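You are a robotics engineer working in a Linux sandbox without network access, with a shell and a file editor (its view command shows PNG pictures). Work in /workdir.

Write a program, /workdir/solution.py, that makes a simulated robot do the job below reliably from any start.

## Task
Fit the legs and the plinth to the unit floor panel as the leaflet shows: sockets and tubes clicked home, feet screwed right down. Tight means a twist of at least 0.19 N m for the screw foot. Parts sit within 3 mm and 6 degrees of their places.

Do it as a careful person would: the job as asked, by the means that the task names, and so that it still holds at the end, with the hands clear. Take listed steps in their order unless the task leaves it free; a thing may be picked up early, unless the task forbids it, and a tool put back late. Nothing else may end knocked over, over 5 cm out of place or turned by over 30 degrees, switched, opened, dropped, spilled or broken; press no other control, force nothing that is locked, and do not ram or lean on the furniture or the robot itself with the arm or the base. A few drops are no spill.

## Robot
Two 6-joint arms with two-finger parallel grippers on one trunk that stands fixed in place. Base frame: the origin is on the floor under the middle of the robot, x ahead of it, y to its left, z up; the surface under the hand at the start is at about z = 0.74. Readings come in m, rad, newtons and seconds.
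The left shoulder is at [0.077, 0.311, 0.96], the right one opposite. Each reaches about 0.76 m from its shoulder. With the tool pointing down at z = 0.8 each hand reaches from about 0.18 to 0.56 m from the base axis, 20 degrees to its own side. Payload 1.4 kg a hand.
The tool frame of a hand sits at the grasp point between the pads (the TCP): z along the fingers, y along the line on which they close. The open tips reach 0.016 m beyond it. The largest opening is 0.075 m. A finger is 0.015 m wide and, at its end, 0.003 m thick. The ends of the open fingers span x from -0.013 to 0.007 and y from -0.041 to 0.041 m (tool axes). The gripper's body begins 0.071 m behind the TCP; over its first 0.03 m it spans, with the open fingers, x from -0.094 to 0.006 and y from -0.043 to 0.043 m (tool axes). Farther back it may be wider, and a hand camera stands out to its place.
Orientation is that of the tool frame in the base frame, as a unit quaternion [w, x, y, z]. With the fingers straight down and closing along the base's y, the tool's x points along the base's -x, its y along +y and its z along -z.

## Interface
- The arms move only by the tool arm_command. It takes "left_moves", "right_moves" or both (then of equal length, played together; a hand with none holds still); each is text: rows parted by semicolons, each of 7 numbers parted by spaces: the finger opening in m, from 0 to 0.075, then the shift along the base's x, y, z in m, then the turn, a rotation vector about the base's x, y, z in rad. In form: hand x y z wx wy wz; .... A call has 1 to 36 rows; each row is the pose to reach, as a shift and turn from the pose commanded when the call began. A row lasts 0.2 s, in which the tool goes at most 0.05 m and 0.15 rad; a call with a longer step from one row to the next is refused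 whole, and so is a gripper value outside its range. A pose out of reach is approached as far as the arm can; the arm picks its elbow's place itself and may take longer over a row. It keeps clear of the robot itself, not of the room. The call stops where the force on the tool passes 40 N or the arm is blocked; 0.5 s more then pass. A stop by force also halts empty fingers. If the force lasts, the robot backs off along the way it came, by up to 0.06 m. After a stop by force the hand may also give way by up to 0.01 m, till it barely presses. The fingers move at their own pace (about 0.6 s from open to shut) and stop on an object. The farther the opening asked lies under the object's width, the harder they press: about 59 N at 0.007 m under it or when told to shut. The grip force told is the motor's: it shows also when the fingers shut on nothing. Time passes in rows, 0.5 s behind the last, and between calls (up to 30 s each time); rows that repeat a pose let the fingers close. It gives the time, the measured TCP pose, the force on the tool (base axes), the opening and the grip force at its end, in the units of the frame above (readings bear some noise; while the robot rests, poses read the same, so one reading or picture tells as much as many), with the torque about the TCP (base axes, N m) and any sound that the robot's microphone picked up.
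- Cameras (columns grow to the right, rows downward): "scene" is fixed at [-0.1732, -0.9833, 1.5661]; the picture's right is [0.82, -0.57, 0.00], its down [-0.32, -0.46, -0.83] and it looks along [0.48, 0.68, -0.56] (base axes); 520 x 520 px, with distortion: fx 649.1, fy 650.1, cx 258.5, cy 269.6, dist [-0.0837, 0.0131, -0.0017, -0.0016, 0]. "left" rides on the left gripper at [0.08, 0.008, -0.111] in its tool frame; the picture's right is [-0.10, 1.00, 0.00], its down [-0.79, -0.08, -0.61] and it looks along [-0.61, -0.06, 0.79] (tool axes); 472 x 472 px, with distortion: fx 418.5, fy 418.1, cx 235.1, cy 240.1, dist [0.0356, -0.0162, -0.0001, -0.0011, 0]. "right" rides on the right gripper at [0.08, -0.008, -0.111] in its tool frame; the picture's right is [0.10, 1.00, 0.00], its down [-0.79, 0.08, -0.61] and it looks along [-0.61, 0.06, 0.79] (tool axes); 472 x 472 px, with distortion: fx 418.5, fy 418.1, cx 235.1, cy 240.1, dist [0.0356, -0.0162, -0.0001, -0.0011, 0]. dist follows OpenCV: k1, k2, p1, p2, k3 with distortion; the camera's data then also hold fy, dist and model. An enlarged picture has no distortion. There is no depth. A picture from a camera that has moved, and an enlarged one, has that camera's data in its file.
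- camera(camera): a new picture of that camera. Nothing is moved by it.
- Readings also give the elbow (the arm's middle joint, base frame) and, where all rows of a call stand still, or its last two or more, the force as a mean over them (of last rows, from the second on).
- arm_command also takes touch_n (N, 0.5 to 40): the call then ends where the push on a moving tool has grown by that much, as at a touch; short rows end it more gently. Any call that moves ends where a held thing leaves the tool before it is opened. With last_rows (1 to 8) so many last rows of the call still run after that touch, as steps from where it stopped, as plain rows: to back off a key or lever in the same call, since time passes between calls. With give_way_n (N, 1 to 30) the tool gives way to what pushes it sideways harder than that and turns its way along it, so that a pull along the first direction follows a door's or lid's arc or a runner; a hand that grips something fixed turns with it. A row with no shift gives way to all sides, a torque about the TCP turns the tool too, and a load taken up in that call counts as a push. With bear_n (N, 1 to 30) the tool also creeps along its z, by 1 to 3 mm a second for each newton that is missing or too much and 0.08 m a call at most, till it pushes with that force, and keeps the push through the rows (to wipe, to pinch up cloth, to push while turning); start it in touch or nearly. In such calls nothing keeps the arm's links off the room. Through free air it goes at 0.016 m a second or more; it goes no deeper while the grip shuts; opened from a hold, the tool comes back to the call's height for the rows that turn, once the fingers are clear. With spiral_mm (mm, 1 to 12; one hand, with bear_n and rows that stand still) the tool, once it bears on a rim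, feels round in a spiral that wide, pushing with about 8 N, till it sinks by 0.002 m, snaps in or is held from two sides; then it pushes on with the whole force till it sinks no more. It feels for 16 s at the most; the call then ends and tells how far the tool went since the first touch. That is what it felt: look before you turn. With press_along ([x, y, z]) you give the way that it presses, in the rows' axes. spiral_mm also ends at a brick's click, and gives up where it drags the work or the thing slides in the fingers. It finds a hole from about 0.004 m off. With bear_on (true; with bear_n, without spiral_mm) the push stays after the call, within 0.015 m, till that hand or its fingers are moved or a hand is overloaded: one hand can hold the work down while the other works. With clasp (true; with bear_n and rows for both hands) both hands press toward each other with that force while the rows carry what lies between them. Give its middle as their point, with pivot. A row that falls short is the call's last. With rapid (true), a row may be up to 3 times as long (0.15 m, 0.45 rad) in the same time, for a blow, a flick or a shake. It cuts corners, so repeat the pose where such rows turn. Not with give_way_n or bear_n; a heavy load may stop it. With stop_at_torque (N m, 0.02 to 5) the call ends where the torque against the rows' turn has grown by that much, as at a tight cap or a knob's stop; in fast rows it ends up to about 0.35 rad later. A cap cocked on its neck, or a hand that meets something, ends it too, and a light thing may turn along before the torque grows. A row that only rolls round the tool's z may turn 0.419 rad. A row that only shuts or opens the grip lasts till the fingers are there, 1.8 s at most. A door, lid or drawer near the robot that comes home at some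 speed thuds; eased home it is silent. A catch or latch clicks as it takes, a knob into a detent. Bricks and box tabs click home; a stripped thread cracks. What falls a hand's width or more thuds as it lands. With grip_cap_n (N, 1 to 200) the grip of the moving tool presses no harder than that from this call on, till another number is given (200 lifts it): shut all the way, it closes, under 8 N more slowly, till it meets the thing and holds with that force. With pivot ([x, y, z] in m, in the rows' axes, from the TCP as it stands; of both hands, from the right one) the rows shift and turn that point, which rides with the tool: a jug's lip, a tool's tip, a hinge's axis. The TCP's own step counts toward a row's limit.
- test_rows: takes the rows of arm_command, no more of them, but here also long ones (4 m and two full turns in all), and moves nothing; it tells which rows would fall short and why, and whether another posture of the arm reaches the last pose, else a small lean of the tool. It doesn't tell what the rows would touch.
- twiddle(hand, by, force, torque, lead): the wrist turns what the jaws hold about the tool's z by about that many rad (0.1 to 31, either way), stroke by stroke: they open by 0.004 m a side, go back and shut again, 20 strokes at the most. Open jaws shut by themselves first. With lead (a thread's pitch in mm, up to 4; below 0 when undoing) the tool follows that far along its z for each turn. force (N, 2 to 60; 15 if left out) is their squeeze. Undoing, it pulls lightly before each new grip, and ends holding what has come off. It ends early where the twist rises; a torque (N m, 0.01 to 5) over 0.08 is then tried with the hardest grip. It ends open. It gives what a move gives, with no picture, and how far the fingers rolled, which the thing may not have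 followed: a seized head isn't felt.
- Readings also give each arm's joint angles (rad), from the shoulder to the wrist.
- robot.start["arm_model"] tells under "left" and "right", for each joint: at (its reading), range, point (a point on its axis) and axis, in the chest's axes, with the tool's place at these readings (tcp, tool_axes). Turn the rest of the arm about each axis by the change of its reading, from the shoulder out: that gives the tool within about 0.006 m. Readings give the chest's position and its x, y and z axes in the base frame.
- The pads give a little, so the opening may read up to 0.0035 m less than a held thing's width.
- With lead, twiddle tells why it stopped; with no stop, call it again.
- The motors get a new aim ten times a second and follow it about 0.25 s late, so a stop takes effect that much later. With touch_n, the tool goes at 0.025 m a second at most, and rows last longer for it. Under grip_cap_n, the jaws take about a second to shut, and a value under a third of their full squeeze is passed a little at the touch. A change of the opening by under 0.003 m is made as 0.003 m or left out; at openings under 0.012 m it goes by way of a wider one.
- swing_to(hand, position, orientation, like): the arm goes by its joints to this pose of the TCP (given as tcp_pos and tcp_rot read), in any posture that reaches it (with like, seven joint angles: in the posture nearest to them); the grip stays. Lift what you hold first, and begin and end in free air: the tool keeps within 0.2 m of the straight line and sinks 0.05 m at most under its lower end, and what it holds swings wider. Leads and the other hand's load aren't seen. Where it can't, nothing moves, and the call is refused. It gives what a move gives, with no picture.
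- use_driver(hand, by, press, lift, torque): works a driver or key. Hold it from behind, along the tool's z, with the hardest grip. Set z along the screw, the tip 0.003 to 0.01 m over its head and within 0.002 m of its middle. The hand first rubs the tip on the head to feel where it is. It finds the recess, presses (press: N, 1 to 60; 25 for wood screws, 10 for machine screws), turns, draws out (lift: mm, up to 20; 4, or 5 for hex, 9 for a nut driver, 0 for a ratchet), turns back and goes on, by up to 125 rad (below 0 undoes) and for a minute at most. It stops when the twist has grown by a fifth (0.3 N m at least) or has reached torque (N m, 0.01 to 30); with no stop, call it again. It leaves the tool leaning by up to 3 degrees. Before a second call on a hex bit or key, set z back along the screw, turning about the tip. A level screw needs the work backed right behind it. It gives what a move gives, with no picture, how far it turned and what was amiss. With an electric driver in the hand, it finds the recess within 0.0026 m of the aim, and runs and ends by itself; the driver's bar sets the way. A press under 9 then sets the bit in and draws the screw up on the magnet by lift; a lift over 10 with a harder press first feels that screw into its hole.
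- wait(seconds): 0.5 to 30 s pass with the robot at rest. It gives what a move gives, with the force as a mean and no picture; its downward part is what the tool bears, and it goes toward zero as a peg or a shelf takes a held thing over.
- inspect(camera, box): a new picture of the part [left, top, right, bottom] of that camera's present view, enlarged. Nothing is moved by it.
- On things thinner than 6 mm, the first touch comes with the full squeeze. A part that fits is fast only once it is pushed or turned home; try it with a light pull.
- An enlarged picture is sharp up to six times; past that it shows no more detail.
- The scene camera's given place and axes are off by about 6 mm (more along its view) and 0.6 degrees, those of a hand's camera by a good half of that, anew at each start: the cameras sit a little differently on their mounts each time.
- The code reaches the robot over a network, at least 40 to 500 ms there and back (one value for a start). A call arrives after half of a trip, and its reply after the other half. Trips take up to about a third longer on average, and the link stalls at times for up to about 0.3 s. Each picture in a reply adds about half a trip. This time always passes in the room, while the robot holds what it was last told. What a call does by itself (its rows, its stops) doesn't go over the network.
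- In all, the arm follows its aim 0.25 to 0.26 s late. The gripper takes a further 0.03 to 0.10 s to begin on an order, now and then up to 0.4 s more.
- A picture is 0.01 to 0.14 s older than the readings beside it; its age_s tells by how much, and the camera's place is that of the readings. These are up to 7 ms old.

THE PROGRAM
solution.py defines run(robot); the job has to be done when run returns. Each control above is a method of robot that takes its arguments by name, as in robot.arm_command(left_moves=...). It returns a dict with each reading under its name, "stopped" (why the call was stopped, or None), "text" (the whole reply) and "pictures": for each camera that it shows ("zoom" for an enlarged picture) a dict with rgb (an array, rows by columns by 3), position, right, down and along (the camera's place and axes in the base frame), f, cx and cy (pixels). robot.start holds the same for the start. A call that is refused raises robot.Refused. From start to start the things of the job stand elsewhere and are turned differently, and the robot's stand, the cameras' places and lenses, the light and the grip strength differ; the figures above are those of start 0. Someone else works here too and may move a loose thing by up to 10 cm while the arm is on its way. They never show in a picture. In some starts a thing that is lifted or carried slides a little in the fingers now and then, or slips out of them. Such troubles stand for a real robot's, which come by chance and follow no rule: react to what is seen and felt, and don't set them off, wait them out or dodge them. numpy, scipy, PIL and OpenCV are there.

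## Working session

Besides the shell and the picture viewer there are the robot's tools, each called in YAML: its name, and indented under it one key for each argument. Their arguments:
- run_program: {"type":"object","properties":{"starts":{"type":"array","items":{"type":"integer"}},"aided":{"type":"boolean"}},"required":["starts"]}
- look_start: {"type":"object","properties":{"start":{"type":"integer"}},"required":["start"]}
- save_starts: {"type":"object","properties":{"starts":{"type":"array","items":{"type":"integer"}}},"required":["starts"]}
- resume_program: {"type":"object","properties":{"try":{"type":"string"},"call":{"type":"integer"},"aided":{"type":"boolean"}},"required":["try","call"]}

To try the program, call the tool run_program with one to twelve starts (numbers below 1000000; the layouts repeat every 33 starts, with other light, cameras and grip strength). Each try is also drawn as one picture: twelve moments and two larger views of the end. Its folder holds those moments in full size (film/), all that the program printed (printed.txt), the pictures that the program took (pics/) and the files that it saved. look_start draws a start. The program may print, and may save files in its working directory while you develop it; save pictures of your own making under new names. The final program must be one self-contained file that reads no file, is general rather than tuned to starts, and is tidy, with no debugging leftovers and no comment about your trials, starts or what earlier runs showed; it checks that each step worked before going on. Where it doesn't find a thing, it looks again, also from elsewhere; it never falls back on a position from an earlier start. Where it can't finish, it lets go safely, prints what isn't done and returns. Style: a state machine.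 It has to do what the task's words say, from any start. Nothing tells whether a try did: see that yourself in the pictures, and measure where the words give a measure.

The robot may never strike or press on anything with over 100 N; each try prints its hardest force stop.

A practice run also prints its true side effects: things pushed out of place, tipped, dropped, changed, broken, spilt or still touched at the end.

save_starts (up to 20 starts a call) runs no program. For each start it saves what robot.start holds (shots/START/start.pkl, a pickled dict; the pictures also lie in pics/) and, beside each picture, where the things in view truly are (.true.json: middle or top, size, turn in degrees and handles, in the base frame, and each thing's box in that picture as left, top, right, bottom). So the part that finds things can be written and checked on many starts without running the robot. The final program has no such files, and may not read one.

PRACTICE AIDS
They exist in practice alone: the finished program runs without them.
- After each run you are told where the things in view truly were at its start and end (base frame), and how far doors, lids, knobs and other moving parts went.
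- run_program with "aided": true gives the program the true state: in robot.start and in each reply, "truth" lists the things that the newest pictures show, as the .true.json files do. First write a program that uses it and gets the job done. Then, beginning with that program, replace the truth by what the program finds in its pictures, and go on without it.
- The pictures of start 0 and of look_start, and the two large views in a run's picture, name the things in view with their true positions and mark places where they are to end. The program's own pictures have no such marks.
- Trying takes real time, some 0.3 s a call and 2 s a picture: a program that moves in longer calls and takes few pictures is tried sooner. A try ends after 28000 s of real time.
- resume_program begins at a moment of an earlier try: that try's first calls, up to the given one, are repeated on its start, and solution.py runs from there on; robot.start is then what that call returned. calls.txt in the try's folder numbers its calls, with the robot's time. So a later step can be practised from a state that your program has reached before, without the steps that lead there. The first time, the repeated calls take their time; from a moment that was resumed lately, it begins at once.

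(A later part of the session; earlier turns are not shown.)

```bash
cd /workdir && cat src/60_rig.py; cat src/90_job.py
```

```text
# ---------------------------------------------------------------- moving and looking

class Rig:
    """Both arms with their cameras, and what is known of the things around them."""

    def __init__(self, robot):
        self.robot = robot
        self.arms = [Arm(name, robot.start) for name in ("right", "left")]
        self.casts = {"right": 0.3, "left": 0.3}
        self.frames = {name: picture["rgb"].shape[:2] for name, picture in robot.start["pictures"].items()}
        self.latest = {}
        self.panel, self.clicks = None, 0
        self.things = [Thing(PLATFORM, shift())]

    def other(self, arm):
        return self.arms[1 - self.arms.index(arm)]

    def obstacles(self, *left_out):
        return [thing for thing in self.things if thing not in left_out]

    def loose(self, kind):
        return [thing for thing in self.things if thing.kind is kind and thing.seat is None]

    def fitted(self, kind=None, hole=None):
        return [thing for thing in self.things if thing.seat and kind in (None, thing.kind) and hole in (None, thing.seat[1])]

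    def seat(self, kind, hole):
        return self.panel.pose @ (PLINTH_SEAT if kind is PLINTH else shift(*HOLES[hole] + SEATS[kind][0] * UP))

    def place_panel(self, pose):
        """Takes a new pose of the panel, and with it of all that is fitted to it."""
        change = shift(*origin(pose)[:2], self.panel.pose[2, 3]) @ spin("z", heading(pose)) @ inverse(self.panel.pose)
        for thing in [self.panel] + self.fitted():
            thing.pose = change @ thing.pose

    def resting(self, arm):
        return np.array([0.45 * arm.side, -0.2, 0.25, 1.35, 0, 0])

    def park(self, arm):
        if np.abs(arm.joints - self.resting(arm)).max() > 0.2:
            self.travel(arm, self.resting(arm), hold=0, alone=False)

    def move(self, paths, hold=2, **options):
        reply = drive(self.robot, paths, hold, **options)
        self.clicks += "snap" in reply["text"] or "click" in reply["text"]
        for arm in paths:
            if arm.load and arm.width < arm.held_width - 0.005:
                where, arm.load = origin(arm.tool), None
                raise Setback(f"a part slipped out of the {arm.name} hand", where)
        return reply

    def slide(self, arm, *tools, step=0.012, hold=2):
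        """Goes straight from pose to pose."""
        path = np.vstack([glide(start, end, step) for start, end in zip((arm.tool,) + tools, tools)])
        return self.move({arm: arm.solve(path)[0]}, hold)

    def back_off(self, arm):
        """Draws the hand away from what it is close to."""
        arm.push = None
        tools = way_out(arm.tool, LIFT)
        if clearance(arm, arm.joints, self.things, load=arm.load) < 0.015 and arm.solve(np.array(tools))[1].min() > 0:
            self.slide(arm, *tools)

    def set_jaws(self, openings, squeeze=FIRM):
        for arm, opening in openings.items():
            arm.opening = opening
        reply = self.robot.arm_command(**{arm.name + "_moves": as_rows(arm.opening, np.zeros((1, 6))) for arm in openings},
                                       grip_cap_n=int(squeeze))
        for arm in openings:
            arm.note(reply)

    def travel(self, arm, goal, hold=2, alone=True):
        """Goes to the joint angles through free air, slowly at the end so that no joint coasts."""
        if alone:
            self.park(self.other(arm))
        for _ in range(4):
            path = route(arm, goal, self.things + [arm_as_thing(self.other(arm))], 100)
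            if path is None:
                self.back_off(arm)
                continue
            last_step = goal - np.vstack([arm.joints, path])[-2]
            if not self.move({arm: np.vstack([path[:-1], goal - np.outer((0.45, 0.15, 0), last_step)])}, hold)["stopped"]:
                return
        raise Setback(f"no free way for the {arm.name} arm")

    def settle(self, arm, tool, within=0.0007):
        """Nudges the arm until the tool is at the pose."""
        for _ in range(3):
            miss = between(arm.tool, tool)
            if norm(miss[:3]) < within and norm(miss[3:]) < 12 * within:
                break
            self.move({arm: arm.solve(tool)[0]})

    def look(self, arm, at=None, field=0.14):
        """A picture by the arm's camera; or an enlarged one that spans so wide a field at a point."""
        box = np.array([0, 0, *self.frames[arm.name][::-1]])
        if at is not None:
            whole = self.latest[arm.name]
            seen = place(inverse(arm.tool @ arm.mount), at[None])[0]
            half = np.clip(whole.focal * field / 2 / seen[2], 45, box[2] / 2)
            middle = np.clip(whole.centre + whole.focal * seen[:2] / seen[2], half, box[2:] - half)
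            box = np.r_[middle - half, middle + half].round()
        picture = self.robot.inspect(camera=arm.name, box=[int(edge) for edge in box])["pictures"]["zoom"]
        view = View(picture, arm, self.casts[arm.name])
        if at is None:
            self.latest[arm.name] = view
        else:
            view.white = whole.white
        return view

    def can_travel(self, arm, goal):
        return route(arm, goal, self.things + [arm_as_thing(self.other(arm))]) is not None

    def tour(self, arm, postures):
        """A picture from each posture to which there is a way, nearest first."""
        postures, views = list(postures), []
        while postures:
            self.park(self.other(arm))
            goal = postures.pop(int(np.argmin([norm(joints - arm.joints) for joints in postures])))
            if self.can_travel(arm, goal):
                self.travel(arm, goal)
                views.append(self.look(arm))
        return views

    def peer(self, points, distances, facing=np.zeros(3)):
        """A picture by a free hand that shows as many of the points as can be, and looks about the given way."""
        options = []
        for arm in (arm for arm in self.arms if not arm.load):
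            other = self.other(arm)
            things = self.things + [arm_as_thing(other, None if other.load else self.resting(other))]
            solid = [thing for thing in self.things if thing.kind.tone in ("black", "navy")] + things[-1:]
            for joints in viewpoints(arm, points, distances, things, 4000, margin=0.015)[:120]:
                camera = arm.forward(joints) @ arm.mount
                merit = (self.latest[arm.name].would_show(camera, points, solid).mean() - 0.02 * norm(joints - arm.joints)
                         + 0.6 * unit(points.mean(0) - origin(camera)) @ facing)
                options.append((merit, arm, joints))
        for _, arm, joints in sorted(options, key=lambda option: -option[0])[:20]:
            if not self.other(arm).load:
                self.park(self.other(arm))
            if self.can_travel(arm, joints):
                self.travel(arm, joints, alone=False)
                return self.look(arm)
        raise Setback("no place to look from")

    def sweep(self, arm):
        """Pictures of the table ahead of the arm, from heights that are safe whatever stands there."""
        postures = []
        for bearing, out in itertools.product((-40, -10, 20), (0.24, 0.4)):
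            tools = (shift(*arm.base[:2], 0.955) @ spin("z", bearing * DEG * arm.side) @ shift(out)
                     @ pointing(0, np.arange(-0.4, 0.5, 0.05)))
            joints, room = arm.solve(tools)
            postures.append(joints[np.argmax(room > 0.08)])
        return self.tour(arm, postures)

    def cover(self, points, views, times, arms, worth=0.015, farthest=0.55):
        """More pictures, until each of the points has been seen from so many sides, or no picture is worth while."""
        options = [(view.arm, None, view.pose, view) for view in views]
        for arm in arms:
            sample = self.latest[arm.name]
            near = points[norm(points - arm.base) < 0.85]
            postures = viewpoints(arm, near, (0.22, farthest - 0.05), self.things, margin=0.015)[:250] if len(near) else []
            options += [(arm, joints, arm.forward(joints) @ arm.mount, sample) for joints in postures]
        rays = np.array([points - origin(pose) for _, _, pose, _ in options])
        solid = [thing for thing in self.things if thing.kind in (PLINTH, TUBE)]
        seen = np.array([sample.would_show(pose, points, solid) for _, _, pose, sample in options]) & (norm(rays) < farthest)
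        rays, fresh, counts, chosen = rays / norm(rays)[..., None], seen.copy(), np.zeros(len(points)), []
        for turn in range(len(views) + 20):
            gains = fresh @ np.maximum(times - counts, 0)
            best = turn if turn < len(views) else int(np.argmax(gains))
            if turn >= len(views):
                if gains[best] <= worth * len(points):
                    break
                chosen.append(options[best])
            counts += fresh[best]
            fresh &= ~(seen[best] & (np.sum(rays * rays[best], -1) > np.cos(15 * DEG)))
        return [view for arm in arms for view in self.tour(arm, [joints for own, joints, _, _ in chosen if own is arm])]

    def find_panel(self, arms):
        """Takes the panel's pose afresh from wide views."""
        half, views = PANEL.pieces[0].half[:2], []
        table = Map(0.004, TABLE + 0.018, origin(self.panel.pose), (0.33, 0.33))
        for around, turn, times, least in ((0.0, 40, 1, 0.78), (0.0, 40, 2, 0.7), (0.1, 80, 2, 0.45)):
            points = np.column_stack(grid(*np.linspace(-half - around, half + around, 6).T, [0]))
            views += self.cover(place(self.panel.pose, points), views, times, arms, 0.08)
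            rough = table.match(table.wood(views), half, heading(self.panel.pose) + np.arange(-turn, turn + 1, 2) * DEG)[1]
            options = []
            for start, favour in ((self.panel.pose, 0.05), (moved(rough, table.height * UP), 0)):
                legs = [Thing(part.kind, start @ inverse(self.panel.pose) @ part.pose) for part in self.fitted()]
                found = Thing(PANEL, Fit(views, PANEL, start, [0.01, 0.01, 0, 0, 0, 0.04], (16, 10, 6, 4, 3), legs).pose)
                options.append((agreement(found, views, legs) + favour, found))
            quality, found = max(options, key=lambda option: option[0])
            say("  find_panel", len(views), (between(self.panel.pose, found.pose) * 1e3).round(1), [round(option[0], 2) for option in options])  # dev
            for view in views: keep(f"wide{views.index(view)}", view, [found])  # dev
            if quality > least:
                return self.place_panel(found.pose)
        raise Setback("the panel is not in sight")

    def balance(self, name, views):
        self.casts[name] = colour_cast(views)
        for view in views:
            view.cast = self.casts[name]
# ---------------------------------------------------------------- the job

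STEPS = [(kind, hole) for kind, count in ((SOCKET, 4), (TUBE, 4), (CLIP, 2), (FOOT, 4), (PLINTH, 1)) for hole in range(count)]
CLOSING = ["finish", "release", "withdraw", "report"]
MOST_PLANS, MOST_SETBACKS, MOST_NUDGES = 16, 9, 4


class Job:
    """A state machine: each state is a method that returns the name of the next."""

    def __init__(self, robot):
        self.rig = Rig(robot)
        self.state, self.step, self.slid_from, self.nudges = "calibrate", STEPS[0], [], 0
        self.move = self.dragging = self.carry = self.doubtful = None
        self.views, self.plans, self.setbacks = [], dict.fromkeys(STEPS, 0), dict.fromkeys(STEPS, 0)

    def advance(self):
        try:
            self.state = getattr(self, self.state)()
        except (Setback, self.rig.robot.Refused, ValueError, IndexError) as setback:
            print(f"{self.state}: {setback}")
            say("SETBACK", self.state, setback, "" if isinstance(setback, Setback) else traceback.format_exc())  # dev
            if getattr(setback, "where", None) is not None:
                self.doubtful = setback.where
            self.setbacks[self.step] += 1
            if self.state in CLOSING:
                self.state = CLOSING[CLOSING.index(self.state) + 1]
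            else:
                self.state = "recover" if self.setbacks[self.step] < MOST_SETBACKS else "finish"

    def undone(self):
        return [step for step in STEPS if not any(part.home for part in self.rig.fitted(*step))]

    def calibrate(self):
        rig, unseen = self.rig, [Thing(UNSEEN, shift()), Thing(UNSEEN_WALL, shift())]
        rig.things, self.views = rig.things[:1] + unseen, []
        for arm in rig.arms:
            arm.opening = 0.012
            views = rig.sweep(arm)
            rig.balance(arm.name, views)
            self.views += views
        table = Map(0.005, TABLE + 0.018)
        panel = moved(table.match(table.wood(self.views), PANEL.pieces[0].half[:2], np.arange(0, 180, 4) * DEG)[1], table.height * UP)
        points = origin(panel) + np.column_stack(grid((-0.03, 0.02), (-0.05, 0, 0.05), [0]))
        for arm in rig.arms[::-1]:
            self.views += rig.tour(arm, varied(viewpoints(arm, points, (0.26, 0.42), rig.things, 3000, margin=0.012), 12))
        rig.panel = Thing(PANEL, calibrate(rig.arms, self.views, panel))
        rig.things = rig.obstacles(*unseen) + [rig.panel, Thing(ROOM, shift(*origin(rig.panel.pose)[:2], TABLE))]
        return "survey"

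    def survey(self):
        rig, unseen = self.rig, Thing(UNSEEN, shift())
        depth = 0.27 if self.views else 0.3
        table = (origin(rig.panel.pose)[:2] + (depth - 0.2, 0), (depth, 0.64))
        area = table if self.doubtful is None else (self.doubtful[:2], (0.17, 0.17))
        spots = Map(0.04, TABLE + 0.018, area[0], np.array(area[1]) - 0.02).points
        rig.things.append(unseen)
        try:
            views = self.views + rig.cover(spots[within_reach(spots)], self.views, 4, rig.arms)
        finally:
            rig.things.remove(unseen)
        former = [thing for thing in rig.things if thing.kind.tone not in (None, "wood") and not thing.seat
                  and np.all(np.abs(thing.middle[:2] - area[0]) < np.array(area[1]) - 0.04)]
        rig.things = rig.obstacles(*former) + (find_boards(views, area, rig.panel.pose) if self.views else [])
        wanted = {kind: sum(step[0] is kind for step in STEPS) - sum(thing.kind is kind for thing in rig.things) for kind, _ in STEPS}
        found = find_things(views, area, rig.things, wanted, former, self.doubtful)
        for tube in (thing for thing in found if thing.kind is TUBE):
            tell_ends(tube, views, [thing for thing in found if thing is not tube])
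        say("survey", len(views), sum(wanted.values()) - len(found), "missing", [(thing.kind.name, round(lean_of(thing.pose) / DEG)) for thing in found])  # dev
        if KEEP and sum(wanted.values()) > len(found): dump((views, area, rig.things, wanted, found), f"survey_{SPY.n:04d}.pkl")  # dev
        rig.things += found
        self.views, self.doubtful = [], None
        return "choose"

    def choose(self):
        rig = self.rig
        if not self.undone():
            return "finish"
        self.step = kind, hole = self.undone()[0]
        self.plans[self.step] += 1
        if self.plans[self.step] > MOST_PLANS:
            return "finish"
        if rig.fitted(kind, hole):
            return "screw"
        if not rig.loose(kind):
            raise Setback(f"no {kind.name} is in sight")
        if kind is PLINTH:
            return "check_clips"
        parts = rig.loose(kind)
        for role, drags, may_drag in (("source", tube_drags, kind is TUBE), ("cramped source", pawings, self.setbacks[self.step] > 3)):
            self.move = plan_move(rig.arms, parts, rig.seat(kind, hole), rig.panel.pose, rig.things, role)
            if self.move:
                break
            self.dragging = may_drag and plan_drag(rig.arms, parts, rig.things, drags)
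            if self.dragging:
                return "drag"
        else:
            rig.things.remove(parts[0])
            raise Setback(f"no {kind.name} can be brought to its seat", parts[0].middle if self.setbacks[self.step] % 2 else None)
        say("MOVE", kind.name, hole, self.move.arm.name, self.move.part.middle.round(2), round(lean_of(self.move.part.pose) / DEG), "tilt", round(lean_of(self.move.part.pose @ self.move.grip @ spin("x", np.pi)) / DEG), "final" if self.move.final else ("rest", origin(self.move.goal).round(2), round(lean_of(self.move.goal) / DEG)), round(self.move.cost, 1))  # dev
        return "take"

    def drag(self):
        say("DRAG", self.dragging[0].name, origin(self.dragging[1]).round(3), origin(self.dragging[2]).round(3))  # dev
        drag(self.rig, *self.dragging)
        self.doubtful = origin(self.dragging[2])
        return "survey"

    def take(self):
        if not grasp(self.rig, self.move) or self.move.squeeze == GENTLE and draw_nearer(self.rig, self.move.arm):
            return "choose"
        lift(self.rig, self.move.arm)
        return "insert" if self.move.final else "set_down"

    def set_down(self):
        set_down(self.rig, self.move.arm, None if self.move.final else self.move.goal)
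        return "choose"

    def insert(self):
        rig, arm, (kind, hole) = self.rig, self.move.arm, self.step
        tool = best_tool(rig, arm, rig.seat(kind, hole), SEATS[kind][1] + HOVER, FUSSY)
        if tool is None:
            return "set_down"
        say("  fitting tilt", round(lean_of(tool @ spin("x", np.pi)) / DEG))  # dev
        fitting = Fitting(rig, arm, hole, tool)
        fitting.feel_in()
        fitting.send_home()
        return "choose"

    def screw(self):
        arm = screw_down(self.rig, self.rig.fitted(*self.step)[0])
        self.rig.find_panel([arm])
        verdict(self.rig, arm, self.rig.fitted(*self.step)[0])  # dev
        return "choose"

    def check_clips(self):
        rig = self.rig
        for clip in rig.fitted(CLIP):
            sight_clip(rig, clip)
        look_at_plinth(rig, rig.loose(PLINTH)[0])
        return "take_plinth" if abs(worst_turn(rig)) < CLIP_LEEWAY or blocks_clips(rig, rig.loose(PLINTH)[0]) else "turn_clip"

    def turn_clip(self):
        arm = turn_clip(self.rig, max(self.rig.fitted(CLIP), key=lambda clip: abs(turn_of(self.rig, clip))))
        self.rig.find_panel([arm])
        return "choose"

    def take_plinth(self):
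        plinth = self.rig.loose(PLINTH)[0]
        self.carry = plan_carry(self.rig, plinth, self.slid_from)
        say("CARRY", describe(self.carry))  # dev
        if not self.carry.lifted:
            self.slid_from.append(plinth.pose)
            self.carry.slide(plinth)
            self.rig.find_panel(self.rig.arms[:1])
            return "choose"
        self.carry.take(plinth)
        if self.carry.final:
            return "hang_plinth"
        self.carry.lower(self.carry.goal)
        return "choose"

    def hang_plinth(self):
        self.carry.stand(self.carry.hang())
        self.nudges = 0
        return "check_plinth"

    def check_plinth(self):
        rig, plinth = self.rig, self.carry.plinth
        misses = np.array([sight_pin(rig, hole, plinth)[1] for hole in (0, 1)])
        plinth.pose = rig.seat(PLINTH, 0) @ shift(*misses.mean(0))
        for clip in rig.fitted(CLIP):
            clip.pose = rig.seat(*clip.seat) @ spin("z", -misses[clip.seat[1], 0] / EYE[0, 1])
            sight_clip(rig, clip)
        if norm(misses - eye_offsets(rig)).max() > 0.0075 or np.abs(misses[:, 1]).max() > 0.0045 or self.nudges > MOST_NUDGES:
            raise Setback("the plinth is not at its seat with its pins in the eyes", plinth.middle)
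        if abs(misses[:, 0].mean()) > 0.0016 + 0.0002 * self.nudges:
            return "nudge_plinth"
        plinth.seat, plinth.home = self.step, True
        return "choose"

    def nudge_plinth(self):
        self.nudges += 1
        set_straight(self.rig, self.carry.plinth)
        return "check_plinth"

    def recover(self):
        rig = self.rig
        if not rig.panel:
            return "calibrate"
        holders = [arm for arm in rig.arms if arm.load]
        again = self.setbacks[self.step] % 3 > 0
        if holders and holders[0].load.kind is PLINTH:
            if again and self.carry.final and len(holders) == len(self.carry.grips):
                return "hang_plinth"
            self.empty_hands()
            return "recover"
        for arm in rig.arms:
            rig.back_off(arm)
        rig.find_panel([arm for arm in rig.arms if not arm.load])
        if holders and again and self.move.final:
            return "insert"
        self.empty_hands()
        return "choose" if holders else "survey"

    def empty_hands(self):
        for arm in self.rig.arms:
            if arm.load and arm.load.kind is PLINTH:
                self.carry.lower(parking(self.rig) if self.carry.final else self.carry.goal)
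            elif arm.load:
                set_down(self.rig, arm)

    def finish(self):
        self.empty_hands()
        return "withdraw"

    def release(self):
        for arm in self.rig.arms:
            if arm.load:
                put_down_here(self.rig, arm)
        return "withdraw"

    def withdraw(self):
        for arm in self.rig.arms:
            self.rig.back_off(arm)
        for arm in self.rig.arms:
            self.rig.park(arm)
        return "report"

    def report(self):
        names = [f"{kind.name} {hole + 1}" for kind, hole in self.undone()]
        print("not done: " + ", ".join(names) if names else "legs and plinth are fitted")
        say("END", names[:1], sum(self.setbacks.values()), "setbacks")  # dev
        return "done"


def run(robot):
    job = Job(robot)
    while job.state != "done":
        job.advance()
```

```bash
cd /workdir && cat src/20_arm.py; grep -n "def effort" -A32 src/55_grips.py; cat /tmp/t8.py; cat /tmp/t11.py; ls runs/061*
```

```text
# ---------------------------------------------------------------- the arms

SHOULDER = np.array([0.06, 0.3, 0.96])
UPPER_ARM = 0.264
FOREARM = np.array([0.245, 0.06])
WRIST = 0.074
HAND = shift(0.1663, 0, -0.044) @ spin("y", np.pi / 2)
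LOWEST = np.array([-2.0, -1.0, -1.5, -1.536, -1.536, -2.059])
HIGHEST = np.array([2.0, 2.0, 1.45, 1.536, 1.536, 2.059])
STIFFNESS = np.array([80.0, 80.0, 80.0, 10.0, 10.0, 10.0])
OPEN = 0.075


class Arm:
    """Kinematics of one arm, and the gap between its readings, its commands and where it truly is.

    The links lie off the readings by an offset, by sag under their weight and by play in the gears.
    aim is the command that stands. The readings trail it by a droop and by up to a dead band; lag says how much of
    that (-1 to 1) is taken up, and more is a push on something. push is the force and torque that the tool is to
    put on what it touches. failures are the tool poses at which a grip came to nothing.
    """

    GEAR_PLAY = np.array([0.14, 0.09, 0.03, 0.0, 0.07, 0.02]) * DEG
    FRICTION = np.array([0.38, 0.3, 0.55, 0.68, 0.72, 0.74]) * DEG
    LOAD_FRICTION = np.array([0, 0.125, 0.08, 0.45, 0.8, 0]) * DEG
    DROOP_GAIN = np.array([0.05, 0.35, 0.45, 0.5, 0.15, 0.1])

    def __init__(self, name, start):
        self.name = name
        self.side = 1 if name == "left" else -1
        self.base = SHOULDER * (1, self.side, 1)
        self.offset, self.droop, self.stiction = np.zeros(6), np.zeros(6), np.ones(6)
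        self.flex = np.array([0.05, 0.05, 0.05, 1.0, 0.7, 0.7]) * DEG
        self.opening = OPEN
        self.load, self.held_width = None, 0.0
        self.push, self.failures = None, []
        self.note(start)
        self.aim, self.unsure = self.read, np.full(6, 0.1)
        self.given_mount = inverse(self.forward(self.read)) @ camera_pose(start["pictures"][name])
        self.mount = self.given_mount

    def note(self, reply):
        q = reply[self.name + "_joint angles"]
        self.read = np.array([-self.side * q[0], q[1], q[3] - np.pi / 2, q[4],
                              self.side * (q[5] - np.pi / 2), -self.side * q[6]])
        self.force = np.array(reply[self.name + "_force"])
        self.torque = np.array(reply[self.name + "_ft_torque"])
        self.width = reply[self.name + "_gripper_width"]

    def links(self, joints):
        """The frames behind each joint, and the tool's."""
        q = np.moveaxis(joints, -1, 0)
        steps = [shift(*self.base) @ spin("z", q[0]), shift(0.02) @ spin("y", q[1]),
                 shift(z=UPPER_ARM) @ spin("y", q[2]), shift(FOREARM[0], 0, FOREARM[1]) @ spin("y", q[3]),
                 shift(WRIST) @ spin("z", q[4]), spin("x", q[5]), HAND]
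        return list(itertools.accumulate(steps, np.matmul))

    def forward(self, joints):
        return self.links(joints)[-1]

    def solve(self, tool):
        """Joint angles for tool poses, and how far (rad) they keep from all limits; below 0: out of reach."""
        wrist = tool @ inverse(HAND)
        x, y, z = np.moveaxis(origin(wrist) - self.base, -1, 0)
        swing = np.arctan2(y, x)
        m = spin("z", -swing) @ wrist
        pitch = np.arctan2(-m[..., 2, 0], m[..., 0, 0])
        pitch = np.where(pitch < -2, pitch + 2 * np.pi, pitch)
        out, rise = np.hypot(x, y) - 0.02 - WRIST * np.cos(pitch), z + WRIST * np.sin(pitch)
        span, fore = np.hypot(out, rise), norm(FOREARM)
        at_shoulder = np.arccos(np.clip((UPPER_ARM ** 2 + span ** 2 - fore ** 2) / (2 * UPPER_ARM * span), -1, 1))
        at_wrist = np.arccos(np.clip((fore ** 2 + span ** 2 - UPPER_ARM ** 2) / (2 * fore * span), -1, 1))
        shoulder = np.pi / 2 - np.arctan2(rise, out) - at_shoulder
        slope = np.arctan2(FOREARM[1], FOREARM[0]) - np.arctan2(rise, out) + at_wrist
        joints = np.stack([swing, shoulder, slope - shoulder, pitch - slope, np.arcsin(np.clip(m[..., 1, 0], -1, 1)),
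                           np.arctan2(-m[..., 1, 2], m[..., 1, 1])], -1)
        read = joints - self.offset
        room = np.minimum(read - LOWEST, HIGHEST - read).min(-1)
        room = np.minimum(room, 1.4 - np.abs(joints[..., 4]))
        return joints, np.minimum(room, 8 * (UPPER_ARM + fore - span))

    def gravity(self, joints):
        links = self.links(joints)
        weights = [(origin(links[2]), 1.15), (origin(links[3]), 0.75), (origin(links[4]), 0.55),
                   (origin(links[5]) + 0.06 * axis_of(links[5], "x"), 0.7)]
        moments = [sum(np.sum(axis_of(links[j], axis) * np.cross(at - origin(links[j]), -9.81 * mass * UP), -1)
                       for at, mass in weights[min(max(j - 1, 0), 3):]) for j, axis in enumerate("zyyyzx")]
        return np.stack(moments, -1)

    def moments(self, joints, push):
        """The joint torques that make the tool push with a force and a torque."""
        links = self.links(joints)
        return np.stack([np.sum(axis_of(link, axis) * (np.cross(origin(links[-1]) - origin(link), push[:3]) + push[3:]), -1)
                         for link, axis in zip(links, "zyyyzx")], -1)

    def bias(self, joints):
        return self.offset + self.flex * self.gravity(joints)

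    def band(self, joints):
        return self.stiction * (self.FRICTION + self.LOAD_FRICTION * np.abs(self.gravity(joints)))

    def slack(self, lag):
        return -self.GEAR_PLAY * np.clip(lag, -1, 1)

    def true(self, read, lag):
        strain = self.flex * STIFFNESS * self.band(read) * (lag - np.clip(lag, -1.3, 1.3))
        return read + self.bias(read + self.offset) + self.slack(lag) - strain

    @property
    def joints(self):
        return self.true(self.read, self.lag)

    @property
    def tool(self):
        return self.forward(self.joints)

    @property
    def lag(self):
        return (self.aim - self.read - self.droop) / self.band(self.read)

    @property
    def vagueness(self):
        """How much coarser the tool is placed because the arm is nearly stretched."""
        return 0.003 * np.clip((-0.6 - self.read[2]) / 0.25, 0, 1)

    @property
    def span(self):
        """How far the fingers will be apart."""
        return self.width if self.load else self.opening

    def aims(self, path):
        """Commands that take the links along a path of true joint angles, and the lag at each."""
        joints = np.vstack([self.joints, path])
        wanted = joints - self.bias(joints)
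        lags = [np.clip(self.lag, -1.3, 1.3)]
        for step in np.diff(wanted, axis=0):
            lags.append(np.clip(lags[-1] + step / (0.08 * DEG), np.minimum(lags[-1], -1), np.maximum(lags[-1], 1)))
        lags = np.array(lags)
        aims = wanted - self.slack(lags) + lags * self.band(wanted) + self.droop
        if self.push is not None:
            aims += (1 / STIFFNESS + self.flex) * self.moments(joints, self.push)
        return np.vstack([self.aim, np.clip(aims[1:], LOWEST + 0.004, HIGHEST - 0.004)]), lags

    def observe(self, reply, aim, lag):
        """Takes the readings after a command, and learns from the joints that it dragged through free air.

        After a stop (no aim) the robot commands about the pose it has got to.
        """
        before = self.read
        self.note(reply)
        if aim is None:
            self.aim, self.unsure = self.read, np.full(6, 0.8)
            return
        self.aim = aim
        dragged = (np.abs(self.read - before) > 0.3 * DEG) & (np.abs(lag) > 0.95) & (self.push is None)
        miss = dragged * (self.lag - np.sign(lag))
        if np.abs(miss).max() > 2.5:
            self.unsure = np.full(6, 0.8)
        self.aim = aim - self.unsure * miss * self.band(self.read)
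        miss = (1 - self.unsure) * np.clip(miss, -1, 1)
        self.droop = self.droop + self.DROOP_GAIN * miss * self.band(self.read)
        self.stiction = self.stiction * (1 + 0.05 * miss * np.sign(lag))
        self.unsure = np.maximum(self.unsure / (1 + dragged * self.unsure), 0.04)


def drive(robot, paths, hold=2, **options):
    """Sends arms along paths of true joint angles (of equal length) and returns the last reply."""
    plans = {arm: np.hstack(arm.aims(np.atleast_2d(path))) for arm, path in paths.items()}
    needs = []
    for arm, plan in plans.items():
        tools = arm.forward(plan[:, :6])
        steps = between(tools[:-1], tools[1:])
        needs += [norm(steps[:, :3]) / 0.045, norm(steps[:, 3:]) / 0.135]
    counts = np.max(needs, 0).astype(int) + 1
    ticks = np.concatenate([[0]] + [k + np.arange(1, n + 1) / n for k, n in enumerate(counts)] + [[len(counts)] * hold])
    plans = {arm: np.array([np.interp(ticks, np.arange(len(plan)), column) for column in plan.T]).T
             for arm, plan in plans.items()}
    for first in range(0, len(ticks) - 1, 36):
        last = min(first + 36, len(ticks) - 1)
        moves = {}
        for arm, plan in plans.items():
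            tools = arm.forward(plan[first:last + 1, :6])
            moves[arm.name + "_moves"] = as_rows(arm.opening, between(tools[0], tools[1:]))
        reply = robot.arm_command(**moves, **options)
        if "out of reach" in reply["text"]:
            reply = dict(reply, stopped="out of reach")
        for arm, plan in plans.items():
            arm.observe(reply, None if reply["stopped"] else plan[last, :6], plan[last, 6:])
        if reply["stopped"]:
            break
    return reply


def as_rows(opening, twists):
    return "; ".join(" ".join(f"{value:.5f}" for value in (opening, *twist)) for twist in twists)


def camera_pose(picture):
    pose = shift(*picture["position"])
    pose[:3, :3] = Rotation.from_matrix(np.c_[picture["right"], picture["down"], picture["along"]]).as_matrix()
    return pose
67:def effort(arm, tools, rise, things, openings, fussy=1.0, spare=1.0):
68-    """How awkward it is to work at the tool poses and to come and go; infinite where there is too little to spare."""
69-    costs = np.full(tools.shape[:-2], np.inf)
70-    able = (arm.solve(tools)[1] > 0.03 * spare) & (tools[..., 2, 2] < 0)
71-    tools, openings = tools[able], np.broadcast_to(openings, able.shape)[able]
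72-    joints, room = arm.solve(np.array([tools, *way_out(tools, rise)]))
73-    room, balls = room.min(0), balls_of(arm, joints, openings)
74-    below = room_around(*balls, [thing for thing in things if thing.kind.tone == "wood"]).min(0)
75-    beside = np.minimum(room_around(*balls, [thing for thing in things if thing.kind.tone != "wood"], 0),
76-                        body_room(arm, joints, openings)).min(0)
77-    stretch = np.maximum(-0.72 - joints[0, :, 2], 0)
78-    cost = (fussy * (lean_of(tools @ spin("x", np.pi)) ** 2 + 3 * tools[:, 2, 1] ** 2) + 5 * (fussy - 1) * stretch ** 2
79-            + 0.1 * norm(joints[0, :, 4:]) ** 2 + 0.03 / np.maximum(room, 0.01)
80-            + 2 * np.maximum(1 - below / 0.008, 0) ** 2 + 2 * np.maximum(1 - beside / 0.011, 0) ** 2)
81-    for failed in arm.failures:
82-        cost += 3 * np.exp(-(norm(origin(tools - failed)) / 0.04) ** 2 - 2 * np.sum((tools - failed)[:, :3, :3] ** 2, (1, 2)))
83-    costs[able] = np.where((room > 0.03 * spare) & (np.minimum(below, beside) > 0.004 * spare - 0.003), cost, np.inf)
84-    return costs
85-
86-
87-class Station:
88-    """A pose at which a part is taken or left, with the effort of each grip (arms by turns by styles).
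89-
90-    role: "seat", "rest", "source", or "cramped source", where the fingers open only a little wider than the part and
91-    may brush its neighbours and the leaflet. Gentle grips are a last resort, and do not serve at a seat.
92-    """
93-
94-    def __init__(self, arms, part, things, role):
95-        self.pose, self.final, cramped = part.pose, role == "seat", role == "cramped source"
96-        rise, fussy = (SEATS[part.kind][1] + HOVER, FUSSY) if self.final else (LIFT, 1.0)
97-        grips, widths, squeezes = GRIPS[part.kind]
98-        self.openings = widths + 0.011 if cramped else opening_for(widths)
99-        things = sighted(things) if cramped else things
exec(open('/workdir/dev/lib.py').read())
import re,time
for run in sys.argv[1:]:
  slid=[]
  for ck in sorted(glob.glob(f'/workdir/runs/{run}/ck_*choose*')):
    job = undump(ck)[0]; rig = job.rig
    if job.undone()[:1] != STEPS[-1:] or not rig.loose(PLINTH) or len(slid)>1: continue
    [a.__dict__.setdefault("failures",[]) for a in job.rig.arms]
    p = rig.loose(PLINTH)[0]; seat = rig.seat(PLINTH, 0); t=time.time()
    a = plan_carry(rig, p, slid); slid.append(p.pose); b = Carry(rig, a.goal, seat, True)
    print(run, (between(p.pose, a.goal)[[0,1,5]]*1e3).round(), *[re.sub(r'x-?0\.\d+ |blind...|right|left', '', describe(c)) if c.cost < np.inf else None for c in (a, b)[:2-a.final]], round(time.time()-t), sep='  ')
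import pickle,sys,re,numpy as np
for r in sys.argv[1:]:
    T=open(f'/workdir/runs/{r}/trace.txt').read().splitlines(); L=pickle.load(open(f'/workdir/runs/{r}/log.pkl','rb'))
    for s in [l for l in T if ' shut [' in l]:
      n=int(re.match(r'\[(\d+)',s).group(1)); print(r)
      for i in range(n,min(n+14,len(L))):
        name,kw,d=L[i-1]
        if name!='arm_command': continue
        t=[t for t in d.get('truth') or [] if 'navy' in t['name']]
        print(' ',i,*[f"{h[0]} {d[h+'_gripper_width']*1e3:.0f}/{d[h+'_gripper_force']:.0f} z{d[h+'_tcp_pos'][2]*1e3:.0f} Fy{d[h+'_force'][1]:.0f} e{d[h+'_joint angles'][3]-1.571:.2f}" for h in('right','left')], 'sep',round(np.linalg.norm(np.subtract(d['left_tcp_pos'],d['right_tcp_pos']))*1e3), t and (t[0]['centre'],t[0]['yaw'],t[0]['tilt']), (d['stopped'] or '')[:28])
        if min(d['left_gripper_width'],d['right_gripper_width'])<0.005: break
runs/061_start114:
calls.txt
ck_0119_choose.pkl
ck_0157_choose.pkl
ck_0189_choose.pkl
ck_0222_choose.pkl
film
film.png
log.pkl
pics
printed.txt
solution.py
trace.txt
v_0119_relocate.pkl
v_0122_boardr.pkl
v_0124_boardl.pkl
v_0137_boardl.pkl
v_0138_boardr.pkl
v_0140_boardl.pkl
v_0141_boardr.pkl
v_0143_boardl.pkl
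v_0144_boardr.pkl
v_0155_wide0.pkl
v_0155_wide1.pkl
v_0157_relocate.pkl
v_0160_boardr.pkl
v_0162_boardl.pkl
v_0173_boardl.pkl
v_0174_boardr.pkl
v_0187_wide0.pkl
v_0187_wide1.pkl
v_0187_wide2.pkl
v_0189_relocate.pkl
v_0192_boardr.pkl
v_0194_boardl.pkl
v_0206_boardl.pkl
v_0207_boardr.pkl
v_0220_wide0.pkl
v_0220_wide1.pkl
v_0220_wide2.pkl
v_0222_relocate.pkl
v_0225_boardr.pkl
v_0227_boardl.pkl
v_0245_boardl.pkl
v_0246_boardr.pkl
v_0250_boardl.pkl
v_0251_boardr.pkl
v_0255_boardl.pkl
v_0256_boardr.pkl

runs/061_start130:
calls.txt
ck_0118_choose.pkl
film
film.png
log.pkl
pics
printed.txt
solution.py
trace.txt
v_0118_relocate.pkl
v_0121_boardr.pkl
v_0123_boardl.pkl
v_0130_boardl.pkl
v_0131_boardr.pkl
v_0133_boardl.pkl
v_0134_boardr.pkl
v_0136_boardl.pkl
v_0137_boardr.pkl
v_0160_wide0.pkl
v_0160_wide1.pkl
v_0167_wide0.pkl
v_0167_wide1.pkl
v_0167_wide2.pkl
v_0167_wide3.pkl
v_0167_wide4.pkl

runs/061_start163:
calls.txt
ck_0118_choose.pkl
ck_0156_choose.pkl
ck_0189_choose.pkl
ck_0221_choose.pkl
film
film.png
log.pkl
pics
printed.txt
solution.py
trace.txt
v_0118_relocate.pkl
v_0121_boardr.pkl
v_0123_boardl.pkl
v_0135_boardl.pkl
v_0136_boardr.pkl
v_0138_boardl.pkl
v_0139_boardr.pkl
v_0141_boardl.pkl
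v_0142_boardr.pkl
v_0153_wide0.pkl
v_0153_wide1.pkl
v_0156_relocate.pkl
v_0159_boardr.pkl
v_0161_boardl.pkl
v_0169_boardl.pkl
v_0170_boardr.pkl
v_0172_boardl.pkl
v_0173_boardr.pkl
v_0186_wide0.pkl
v_0186_wide1.pkl
v_0186_wide2.pkl
v_0189_relocate.pkl
v_0192_boardr.pkl
v_0194_boardl.pkl
v_0202_boardl.pkl
v_0203_boardr.pkl
v_0205_boardl.pkl
v_0206_boardr.pkl
v_0219_wide0.pkl
v_0219_wide1.pkl
v_0219_wide2.pkl
v_0221_relocate.pkl
v_0224_boardr.pkl
v_0226_boardl.pkl
v_0240_boardl.pkl
v_0241_boardr.pkl
v_0245_boardl.pkl
v_0246_boardr.pkl
v_0250_boardl.pkl
v_0251_boardr.pkl

runs/061_start180:
calls.txt
ck_0119_choose.pkl
ck_0153_choose.pkl
film
film.png
log.pkl
pics
printed.txt
solution.py
trace.txt
v_0119_relocate.pkl
v_0122_boardr.pkl
v_0124_boardl.pkl
v_0132_boardl.pkl
v_0133_boardr.pkl
v_0135_boardl.pkl
v_0136_boardr.pkl
v_0138_boardl.pkl
v_0139_boardr.pkl
v_0150_wide0.pkl
v_0150_wide1.pkl
v_0153_relocate.pkl
v_0156_boardr.pkl
v_0158_boardl.pkl
v_0192_wide0.pkl
v_0192_wide1.pkl

runs/061_start196:
calls.txt
ck_0118_choose.pkl
ck_0152_choose.pkl
film
film.png
log.pkl
pics
printed.txt
solution.py
trace.txt
v_0118_relocate.pkl
v_0121_boardr.pkl
v_0123_boardl.pkl
v_0132_boardl.pkl
v_0133_boardr.pkl
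v_0135_boardl.pkl
v_0136_boardr.pkl
v_0138_boardl.pkl
v_0139_boardr.pkl
v_0150_wide0.pkl
v_0150_wide1.pkl
v_0152_relocate.pkl
v_0155_boardr.pkl
v_0157_boardl.pkl
v_0169_boardl.pkl
v_0170_boardr.pkl
v_0174_boardl.pkl
v_0175_boardr.pkl
v_0181_boardl.pkl
v_0182_boardr.pkl

runs/061_start217:
calls.txt
ck_0118_choose.pkl
film
film.png
log.pkl
pics
printed.txt
solution.py
trace.txt
v_0118_relocate.pkl
v_0121_boardr.pkl
v_0123_boardl.pkl
v_0133_boardl.pkl
v_0134_boardr.pkl
v_0138_boardl.pkl
v_0139_boardr.pkl
v_0143_boardl.pkl
v_0144_boardr.pkl
v_0148_boardl.pkl
v_0149_boardr.pkl

runs/061_start229:
calls.txt
ck_0119_choose.pkl
ck_0154_choose.pkl
ck_0190_choose.pkl
film
film.png
log.pkl
pics
printed.txt
solution.py
trace.txt
v_0119_relocate.pkl
v_0122_boardr.pkl
v_0124_boardl.pkl
v_0134_boardl.pkl
v_0135_boardr.pkl
v_0137_boardl.pkl
v_0138_boardr.pkl
v_0140_boardl.pkl
v_0141_boardr.pkl
v_0152_wide0.pkl
v_0152_wide1.pkl
v_0154_relocate.pkl
v_0157_boardr.pkl
v_0159_boardl.pkl
v_0170_boardl.pkl
v_0171_boardr.pkl
v_0173_boardl.pkl
v_0174_boardr.pkl
v_0187_wide0.pkl
v_0187_wide1.pkl
v_0187_wide2.pkl
v_0190_relocate.pkl
v_0193_boardr.pkl
v_0195_boardl.pkl
v_0211_boardl.pkl
v_0212_boardr.pkl
v_0215_boardl.pkl
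v_0216_boardr.pkl
v_0221_boardl.pkl
v_0222_boardr.pkl

runs/061_start36:
calls.txt
ck_0119_choose.pkl
ck_0154_choose.pkl
film
film.png
log.pkl
pics
printed.txt
solution.py
trace.txt
v_0119_relocate.pkl
v_0122_boardr.pkl
v_0124_boardl.pkl
v_0134_boardl.pkl
v_0135_boardr.pkl
v_0137_boardl.pkl
v_0138_boardr.pkl
v_0140_boardl.pkl
v_0141_boardr.pkl
v_0152_wide0.pkl
v_0152_wide1.pkl
v_0154_relocate.pkl
v_0157_boardr.pkl
v_0159_boardl.pkl
v_0177_boardl.pkl
v_0178_boardr.pkl
v_0181_boardl.pkl
v_0182_boardr.pkl
v_0185_boardl.pkl
v_0186_boardr.pkl

runs/061_start48:
calls.txt
ck_0119_choose.pkl
film
film.png
log.pkl
pics
printed.txt
solution.py
trace.txt
v_0119_relocate.pkl
v_0122_boardr.pkl
v_0124_boardl.pkl
v_0137_boardl.pkl
v_0138_boardr.pkl
v_0140_boardl.pkl
v_0141_boardr.pkl
v_0143_boardl.pkl
v_0144_boardr.pkl
v_0155_wide0.pkl
v_0155_wide1.pkl
v_0158_relocate.pkl

runs/061_start64:
calls.txt
ck_0118_choose.pkl
ck_0157_choose.pkl
film
film.png
log.pkl
pics
printed.txt
solution.py
trace.txt
v_0118_relocate.pkl
v_0121_boardr.pkl
v_0123_boardl.pkl
v_0136_boardl.pkl
v_0137_boardr.pkl
v_0139_boardl.pkl
v_0140_boardr.pkl
v_0142_boardl.pkl
v_0143_boardr.pkl
v_0154_wide0.pkl
v_0154_wide1.pkl
v_0157_relocate.pkl
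v_0160_boardr.pkl
v_0162_boardl.pkl
v_0180_boardl.pkl
v_0181_boardr.pkl
v_0185_boardl.pkl
v_0186_boardr.pkl
v_0191_boardl.pkl
v_0192_boardr.pkl

runs/061_start81:
calls.txt
ck_0119_choose.pkl
ck_0156_choose.pkl
ck_0187_choose.pkl
film
film.png
log.pkl
pics
printed.txt
solution.py
trace.txt
v_0119_relocate.pkl
v_0122_boardr.pkl
v_0124_boardl.pkl
v_0136_boardl.pkl
v_0137_boardr.pkl
v_0139_boardl.pkl
v_0140_boardr.pkl
v_0142_boardl.pkl
v_0143_boardr.pkl
v_0154_wide0.pkl
v_0154_wide1.pkl
v_0156_relocate.pkl
v_0159_boardr.pkl
v_0161_boardl.pkl
v_0171_boardl.pkl
v_0172_boardr.pkl
v_0185_wide0.pkl
v_0185_wide1.pkl
v_0185_wide2.pkl
v_0187_relocate.pkl
v_0190_boardr.pkl
v_0192_boardl.pkl
v_0208_boardl.pkl
v_0209_boardr.pkl
v_0211_boardl.pkl
v_0212_boardr.pkl
v_0218_boardl.pkl
v_0219_boardr.pkl

runs/061_start97:
calls.txt
ck_0118_choose.pkl
film
film.png
log.pkl
pics
printed.txt
solution.py
trace.txt
v_0118_relocate.pkl
v_0121_boardr.pkl
v_0123_boardl.pkl
v_0134_boardl.pkl
v_0135_boardr.pkl
v_0137_boardl.pkl
v_0138_boardr.pkl
v_0140_boardl.pkl
v_0141_boardr.pkl
v_0157_wide0.pkl
v_0157_wide1.pkl
v_0157_wide2.pkl
```

```bash
cd /workdir && for s in 64 97 130 163 196 229 48 81 114 180 217 36; do echo "== $s"; grep -E "CARRY|shut \[|SETBACK|RESULT" runs/061_start$s/trace.txt | sed -E 's/np\.float64//g; s/array//g; s/ +/ /g' | cut -c1-230; done; grep -n "def describe" -A10 dev/harness.py
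```

```text
== 64
[118 232s] CARRY right x0.14 h0.111 t76 m45>25 blind0.7 | left x-0.14 h0.086 t68 m40>40 blind0.2 cost 11.9 z0.75 rest
[132 296s] shut [(0.0389, 0.0381, ([-7., 1., -3., -6., 10., -1.])), (0.0353, 0.0344, ([ -3., -1., 3., -2., -2., -20.]))]
[157 348s] CARRY right x0.15 h0.086 t68 m25>25 blind0.2 | left x-0.14 h0.100 t72 m35>35 blind0.3 cost 7.2 z0.81 final
[171 382s] shut [(0.0261, 0.026, ([ 3., -4., 3., -2., -10., -9.])), (0.032, 0.0312, ([ -4., -3., -1., -13., 1., -24.]))]
[181 396s] RESULT hang_plinth
== 97
[118 210s] CARRY right x0.14 h0.100 t72 m50>30 blind0.3 | left x-0.14 h0.086 t68 m40>40 blind0.3 cost 12.2 z0.75 rest
[130 267s] shut [(0.044, 0.0426, ([ 7., -1., 28., 0., -50., -6.])), (0.0334, 0.0344, ([ 0., -0., -1., 5., 11., 5.]))]
[147 297s] SETBACK take_plinth a part slipped out of the right hand 
[157 325s] RESULT survey
== 130
[118 241s] CARRY right x0.14 h0.100 t72 m50>35 blind0.3 | left x-0.14 h0.086 t68 m35>35 blind0.2 cost 10.7 z0.75 rest
[126 295s] shut [(0.0437, 0.0426, ([-0., -2., -2., -3., 7., -8.])), (0.0316, 0.0312, ([-1., -2., -1., -1., 10., -4.]))]
[139 316s] SETBACK take_plinth a part slipped out of the right hand 
[167 378s] RESULT survey
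== 163
[118 218s] CARRY right x0.14 h0.100 t72 m50>25 blind0.5 | left x-0.14 h0.086 t68 m40>40 blind0.2 cost 12.0 z0.75 rest
[131 278s] shut [(0.0416, 0.0426, ([ 2., -1., 4., -5., -12., 1.])), (0.0348, 0.0344, ([ -1., -3., 4., -8., -0., -26.]))]
[156 329s] CARRY right x0.14 h0.086 t68 m40>25 blind0.2 | left x-0.14 h0.086 t68 m40>40 blind0.2 cost 10.0 z0.75 rest
[165 383s] shut [(0.0342, 0.0344, ([ 1., -2., -3., -7., 1., -9.])), (0.0338, 0.0344, ([ -2., -3., 1., 0., -0., -27.]))]
[189 432s] CARRY right x0.15 h0.111 t76 m20>20 blind0.5 | left x-0.14 h0.086 t68 m45>45 blind0.3 cost 10.5 z0.75 rest
[198 486s] shut [(0.0234, 0.0238, ([ 0., 0., -0., -0., -1., -0.])), (0.0382, 0.0381, ([ 0., 1., -1., -0., 13., 5.]))]
[221 526s] CARRY right x0.15 h0.086 t68 m25>25 blind0.2 | left x-0.14 h0.111 t76 m35>35 blind0.7 cost 8.2 z0.81 final
[232 552s] shut [(0.0256, 0.026, ([-1., -1., -2., -2., 2., -4.])), (0.0311, 0.0312, ([ 0., -0., 1., -1., 4., -3.]))]
[241 564s] RESULT hang_plinth
== 196
[118 208s] CARRY right x0.14 h0.110 t80 m45>25 blind0.7 | left x-0.14 h0.086 t68 m40>40 blind0.2 cost 13.8 z0.75 rest
[128 263s] shut [(0.0392, 0.0381, ([ 1., -5., -6., -8., -1., -18.])), (0.034, 0.0344, ([ -0., -3., 2., -8., -12., -14.]))]
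[152 303s] CARRY right x0.14 h0.100 t72 m35>35 blind0.7 | left x-0.14 h0.086 t68 m30>30 blind0.2 cost 8.4 z0.81 final
[160 326s] shut [(0.0308, 0.0312, ([ 4., -1., 4., 2., -14., -3.])), (0.0281, 0.0285, ([-0., -1., 3., 3., -9., 4.]))]
[170 337s] RESULT hang_plinth
== 229
[119 225s] CARRY right x0.14 h0.100 t72 m50>30 blind0.3 | left x-0.14 h0.086 t68 m40>40 blind0.3 cost 11.9 z0.75 rest
[130 282s] shut [(0.0441, 0.0426, ([-2., 3., -5., -0., 10., 9.])), (0.0353, 0.0344, ([ 1., 0., 0., -1., 8., -1.]))]
[154 325s] CARRY right x0.14 h0.100 t72 m40>30 blind0.3 | left x-0.14 h0.086 t68 m30>30 blind0.3 cost 10.0 z0.75 rest
[166 382s] shut [(0.0329, 0.0344, ([-4., -1., 1., 15., -4., 32.])), (0.0302, 0.0285, ([ 2., 2., 2., 0., -8., 2.]))]
[190 429s] CARRY right x0.14 h0.100 t72 m30>30 blind0.3 | left x-0.14 h0.086 t68 m30>30 blind0.3 cost 7.1 z0.81 final
[202 458s] shut [(0.0287, 0.0285, ([ 1., 1., -5., -2., 3., -2.])), (0.0295, 0.0285, ([-0., -1., -4., 4., -5., 1.]))]
[212 470s] RESULT hang_plinth
== 48
[119 242s] CARRY right x0.13 h0.111 t76 m55>55 blind0.7 | left x-0.13 h0.113 t72 m55>55 blind0.7 cost 16.7 z0.74 rest
[133 305s] shut [(0.0498, 0.0483, ([-0., -1., 0., 1., 1., -1.])), (0.0493, 0.0483, ([ 8., -1., 32., -24., -68., 11.]))]
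== 81
[119 206s] CARRY right x0.13 h0.100 t72 m55>55 blind0.7 | left x-0.14 h0.113 t72 m50>50 blind0.7 cost 15.7 z0.74 rest
[132 264s] shut [(0.05, 0.0483, ([ 2., 3., 8., 3., -27., 16.])), (0.044, 0.0426, ([ -9., -1., -19., 3., 25., -9.]))]
[156 306s] CARRY right x0.14 h0.085 t72 m40>40 blind0.3 | left x-0.14 h0.087 t64 m40>40 blind0.3 cost 9.8 z0.74 rest
[167 361s] shut [(0.0355, 0.0344, ([-1., -1., -2., 1., -1., -4.])), (0.0348, 0.0344, ([ 1., -2., -1., 6., 5., 5.]))]
[187 398s] CARRY right x0.14 h0.085 t72 m40>25 blind0.2 | left x-0.14 h0.100 t72 m30>30 blind0.7 cost 9.2 z0.81 final
[196 450s] shut [(0.0355, 0.0344, ([ 1., 1., 1., 1., 4., -3.])), (0.0281, 0.0285, ([-0., -2., 1., -1., 5., -0.]))]
[209 469s] RESULT hang_plinth
== 114
[119 210s] CARRY right x0.13 h0.100 t72 m55>55 blind0.5 | left x-0.14 h0.113 t72 m50>50 blind0.7 cost 15.3 z0.74 rest
[133 269s] shut [(0.0495, 0.0483, ([-1., -1., -7., -1., 7., 7.])), (0.0439, 0.0426, ([-1., 0., -2., 2., 6., -2.]))]
[157 314s] CARRY right x0.14 h0.085 t72 m40>40 blind0.3 | left x-0.14 h0.087 t64 m35>35 blind0.2 cost 9.4 z0.74 rest
[169 371s] shut [(0.0336, 0.0344, ([ 0., 1., 7., 11., -7., 9.])), (0.0299, 0.0312, ([-0., -1., -0., 8., 3., 4.]))]
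[189 412s] CARRY right x0.14 h0.086 t68 m45>45 blind0.3 | left x-0.14 h0.087 t64 m35>35 blind0.2 cost 9.5 z0.74 rest
[202 469s] shut [(0.0382, 0.0381, ([ 2., -0., 1., -0., -14., -2.])), (0.029, 0.0312, ([-0., -1., 5., 3., -1., -8.]))]
[222 507s] CARRY right x0.14 h0.085 t72 m45>20 blind0.2 | left x-0.14 h0.111 t76 m30>30 blind0.7 cost 10.6 z0.81 final
[233 535s] shut [(0.038, 0.0381, ([ 2., -2., -1., -7., -0., -14.])), (0.0288, 0.0285, ([-1., -3., 1., -5., 7., -5.]))]
[246 554s] RESULT hang_plinth
== 180
[119 224s] CARRY right x0.14 h0.109 t84 m50>50 blind0.7 | left x-0.13 h0.111 t76 m55>55 blind0.7 cost 16.1 z0.74 rest
[128 279s] shut [(0.0432, 0.0426, ([ 0., -1., 2., 3., -7., -8.])), (0.0496, 0.0483, ([-0., -1., -1., -3., 4., 2.]))]
[153 324s] CARRY right x0.14 h0.086 t68 m50>25 blind0.2 | left x-0.15 h0.086 t68 m25>25 blind0.3 cost 9.3 z0.81 final
[165 381s] shut [(0.044, 0.0426, ([-1., -2., -4., -5., 10., -3.])), (0.0256, 0.026, ([-0., -0., -1., 1., 6., 1.]))]
[170 391s] SETBACK take_plinth a part slipped out of the left hand 
[192 440s] RESULT survey
== 217
[118 208s] CARRY right x0.14 h0.111 t76 m35>35 blind0.7 | left x-0.15 h0.086 t68 m25>25 blind0.2 cost 7.9 z0.81 final
[127 234s] shut [(0.0331, 0.0312, ([ 0., -1., -0., -2., -2., 1.])), (0.0262, 0.026, ([ 0., -1., -0., -1., 3., -0.]))]
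[139 249s] RESULT hang_plinth
== 36
[119 255s] CARRY right x0.14 h0.101 t68 m50>50 blind0.5 | left x-0.15 h0.090 t56 m5>5 blind0.0 cost 7.6 z0.75 rest
[130 314s] shut [(0.0433, 0.0426, ([-1., -5., -9., -1., 12., 1.])), (0.0178, 0.0178, ([ 4., -2., 2., 0., -8., 3.]))]
[154 362s] CARRY right x0.14 h0.067 t64 m30>30 blind0.2 | left x-0.15 h0.090 t56 m5>5 blind0.0 cost 4.0 z0.81 final
[166 395s] shut [(0.0281, 0.0285, ([-0., 0., -1., -1., -2., -3.])), (0.0174, 0.0178, ([ 1., -0., 1., 1., -1., -0.]))]
[178 414s] RESULT hang_plinth
84:def describe(c):
85-    sk = lambda g: f"{np.degrees(np.arcsin(abs(g[0,1]))):.0f}"
86-    return ' | '.join(f"{a.name} x{g[0][0,3]:.2f} h{g[0][2,3]:.3f} t{lean_of(g[0]@spin('x',np.pi))/DEG:.0f} m{sk(g[0])}>{sk(g[-1])} blind{blindness(a,g[-1]):.1f}" for a, (_, g, _) in c.holds.items()) + f' cost {c.cost:.1f} z{c.way[0,2,3]:.2f} {"final" if c.final else "rest"}'
87-def job_body(robot):
88-    if CK:
89-        mine = os.path.basename(os.getcwd()).split('_')[1]
90-        job, robot.n0 = undump('/workdir/runs/' + [c for c in CK.split() if mine + '/' in c][0])
91-        job.setbacks = dict.fromkeys(STEPS, 0); job.plans = dict.fromkeys(STEPS, 0); job.nudges = 0
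92-    else: job = Job(robot)
93-    job_loop(job, robot)
94-def job_loop(job, robot):
```

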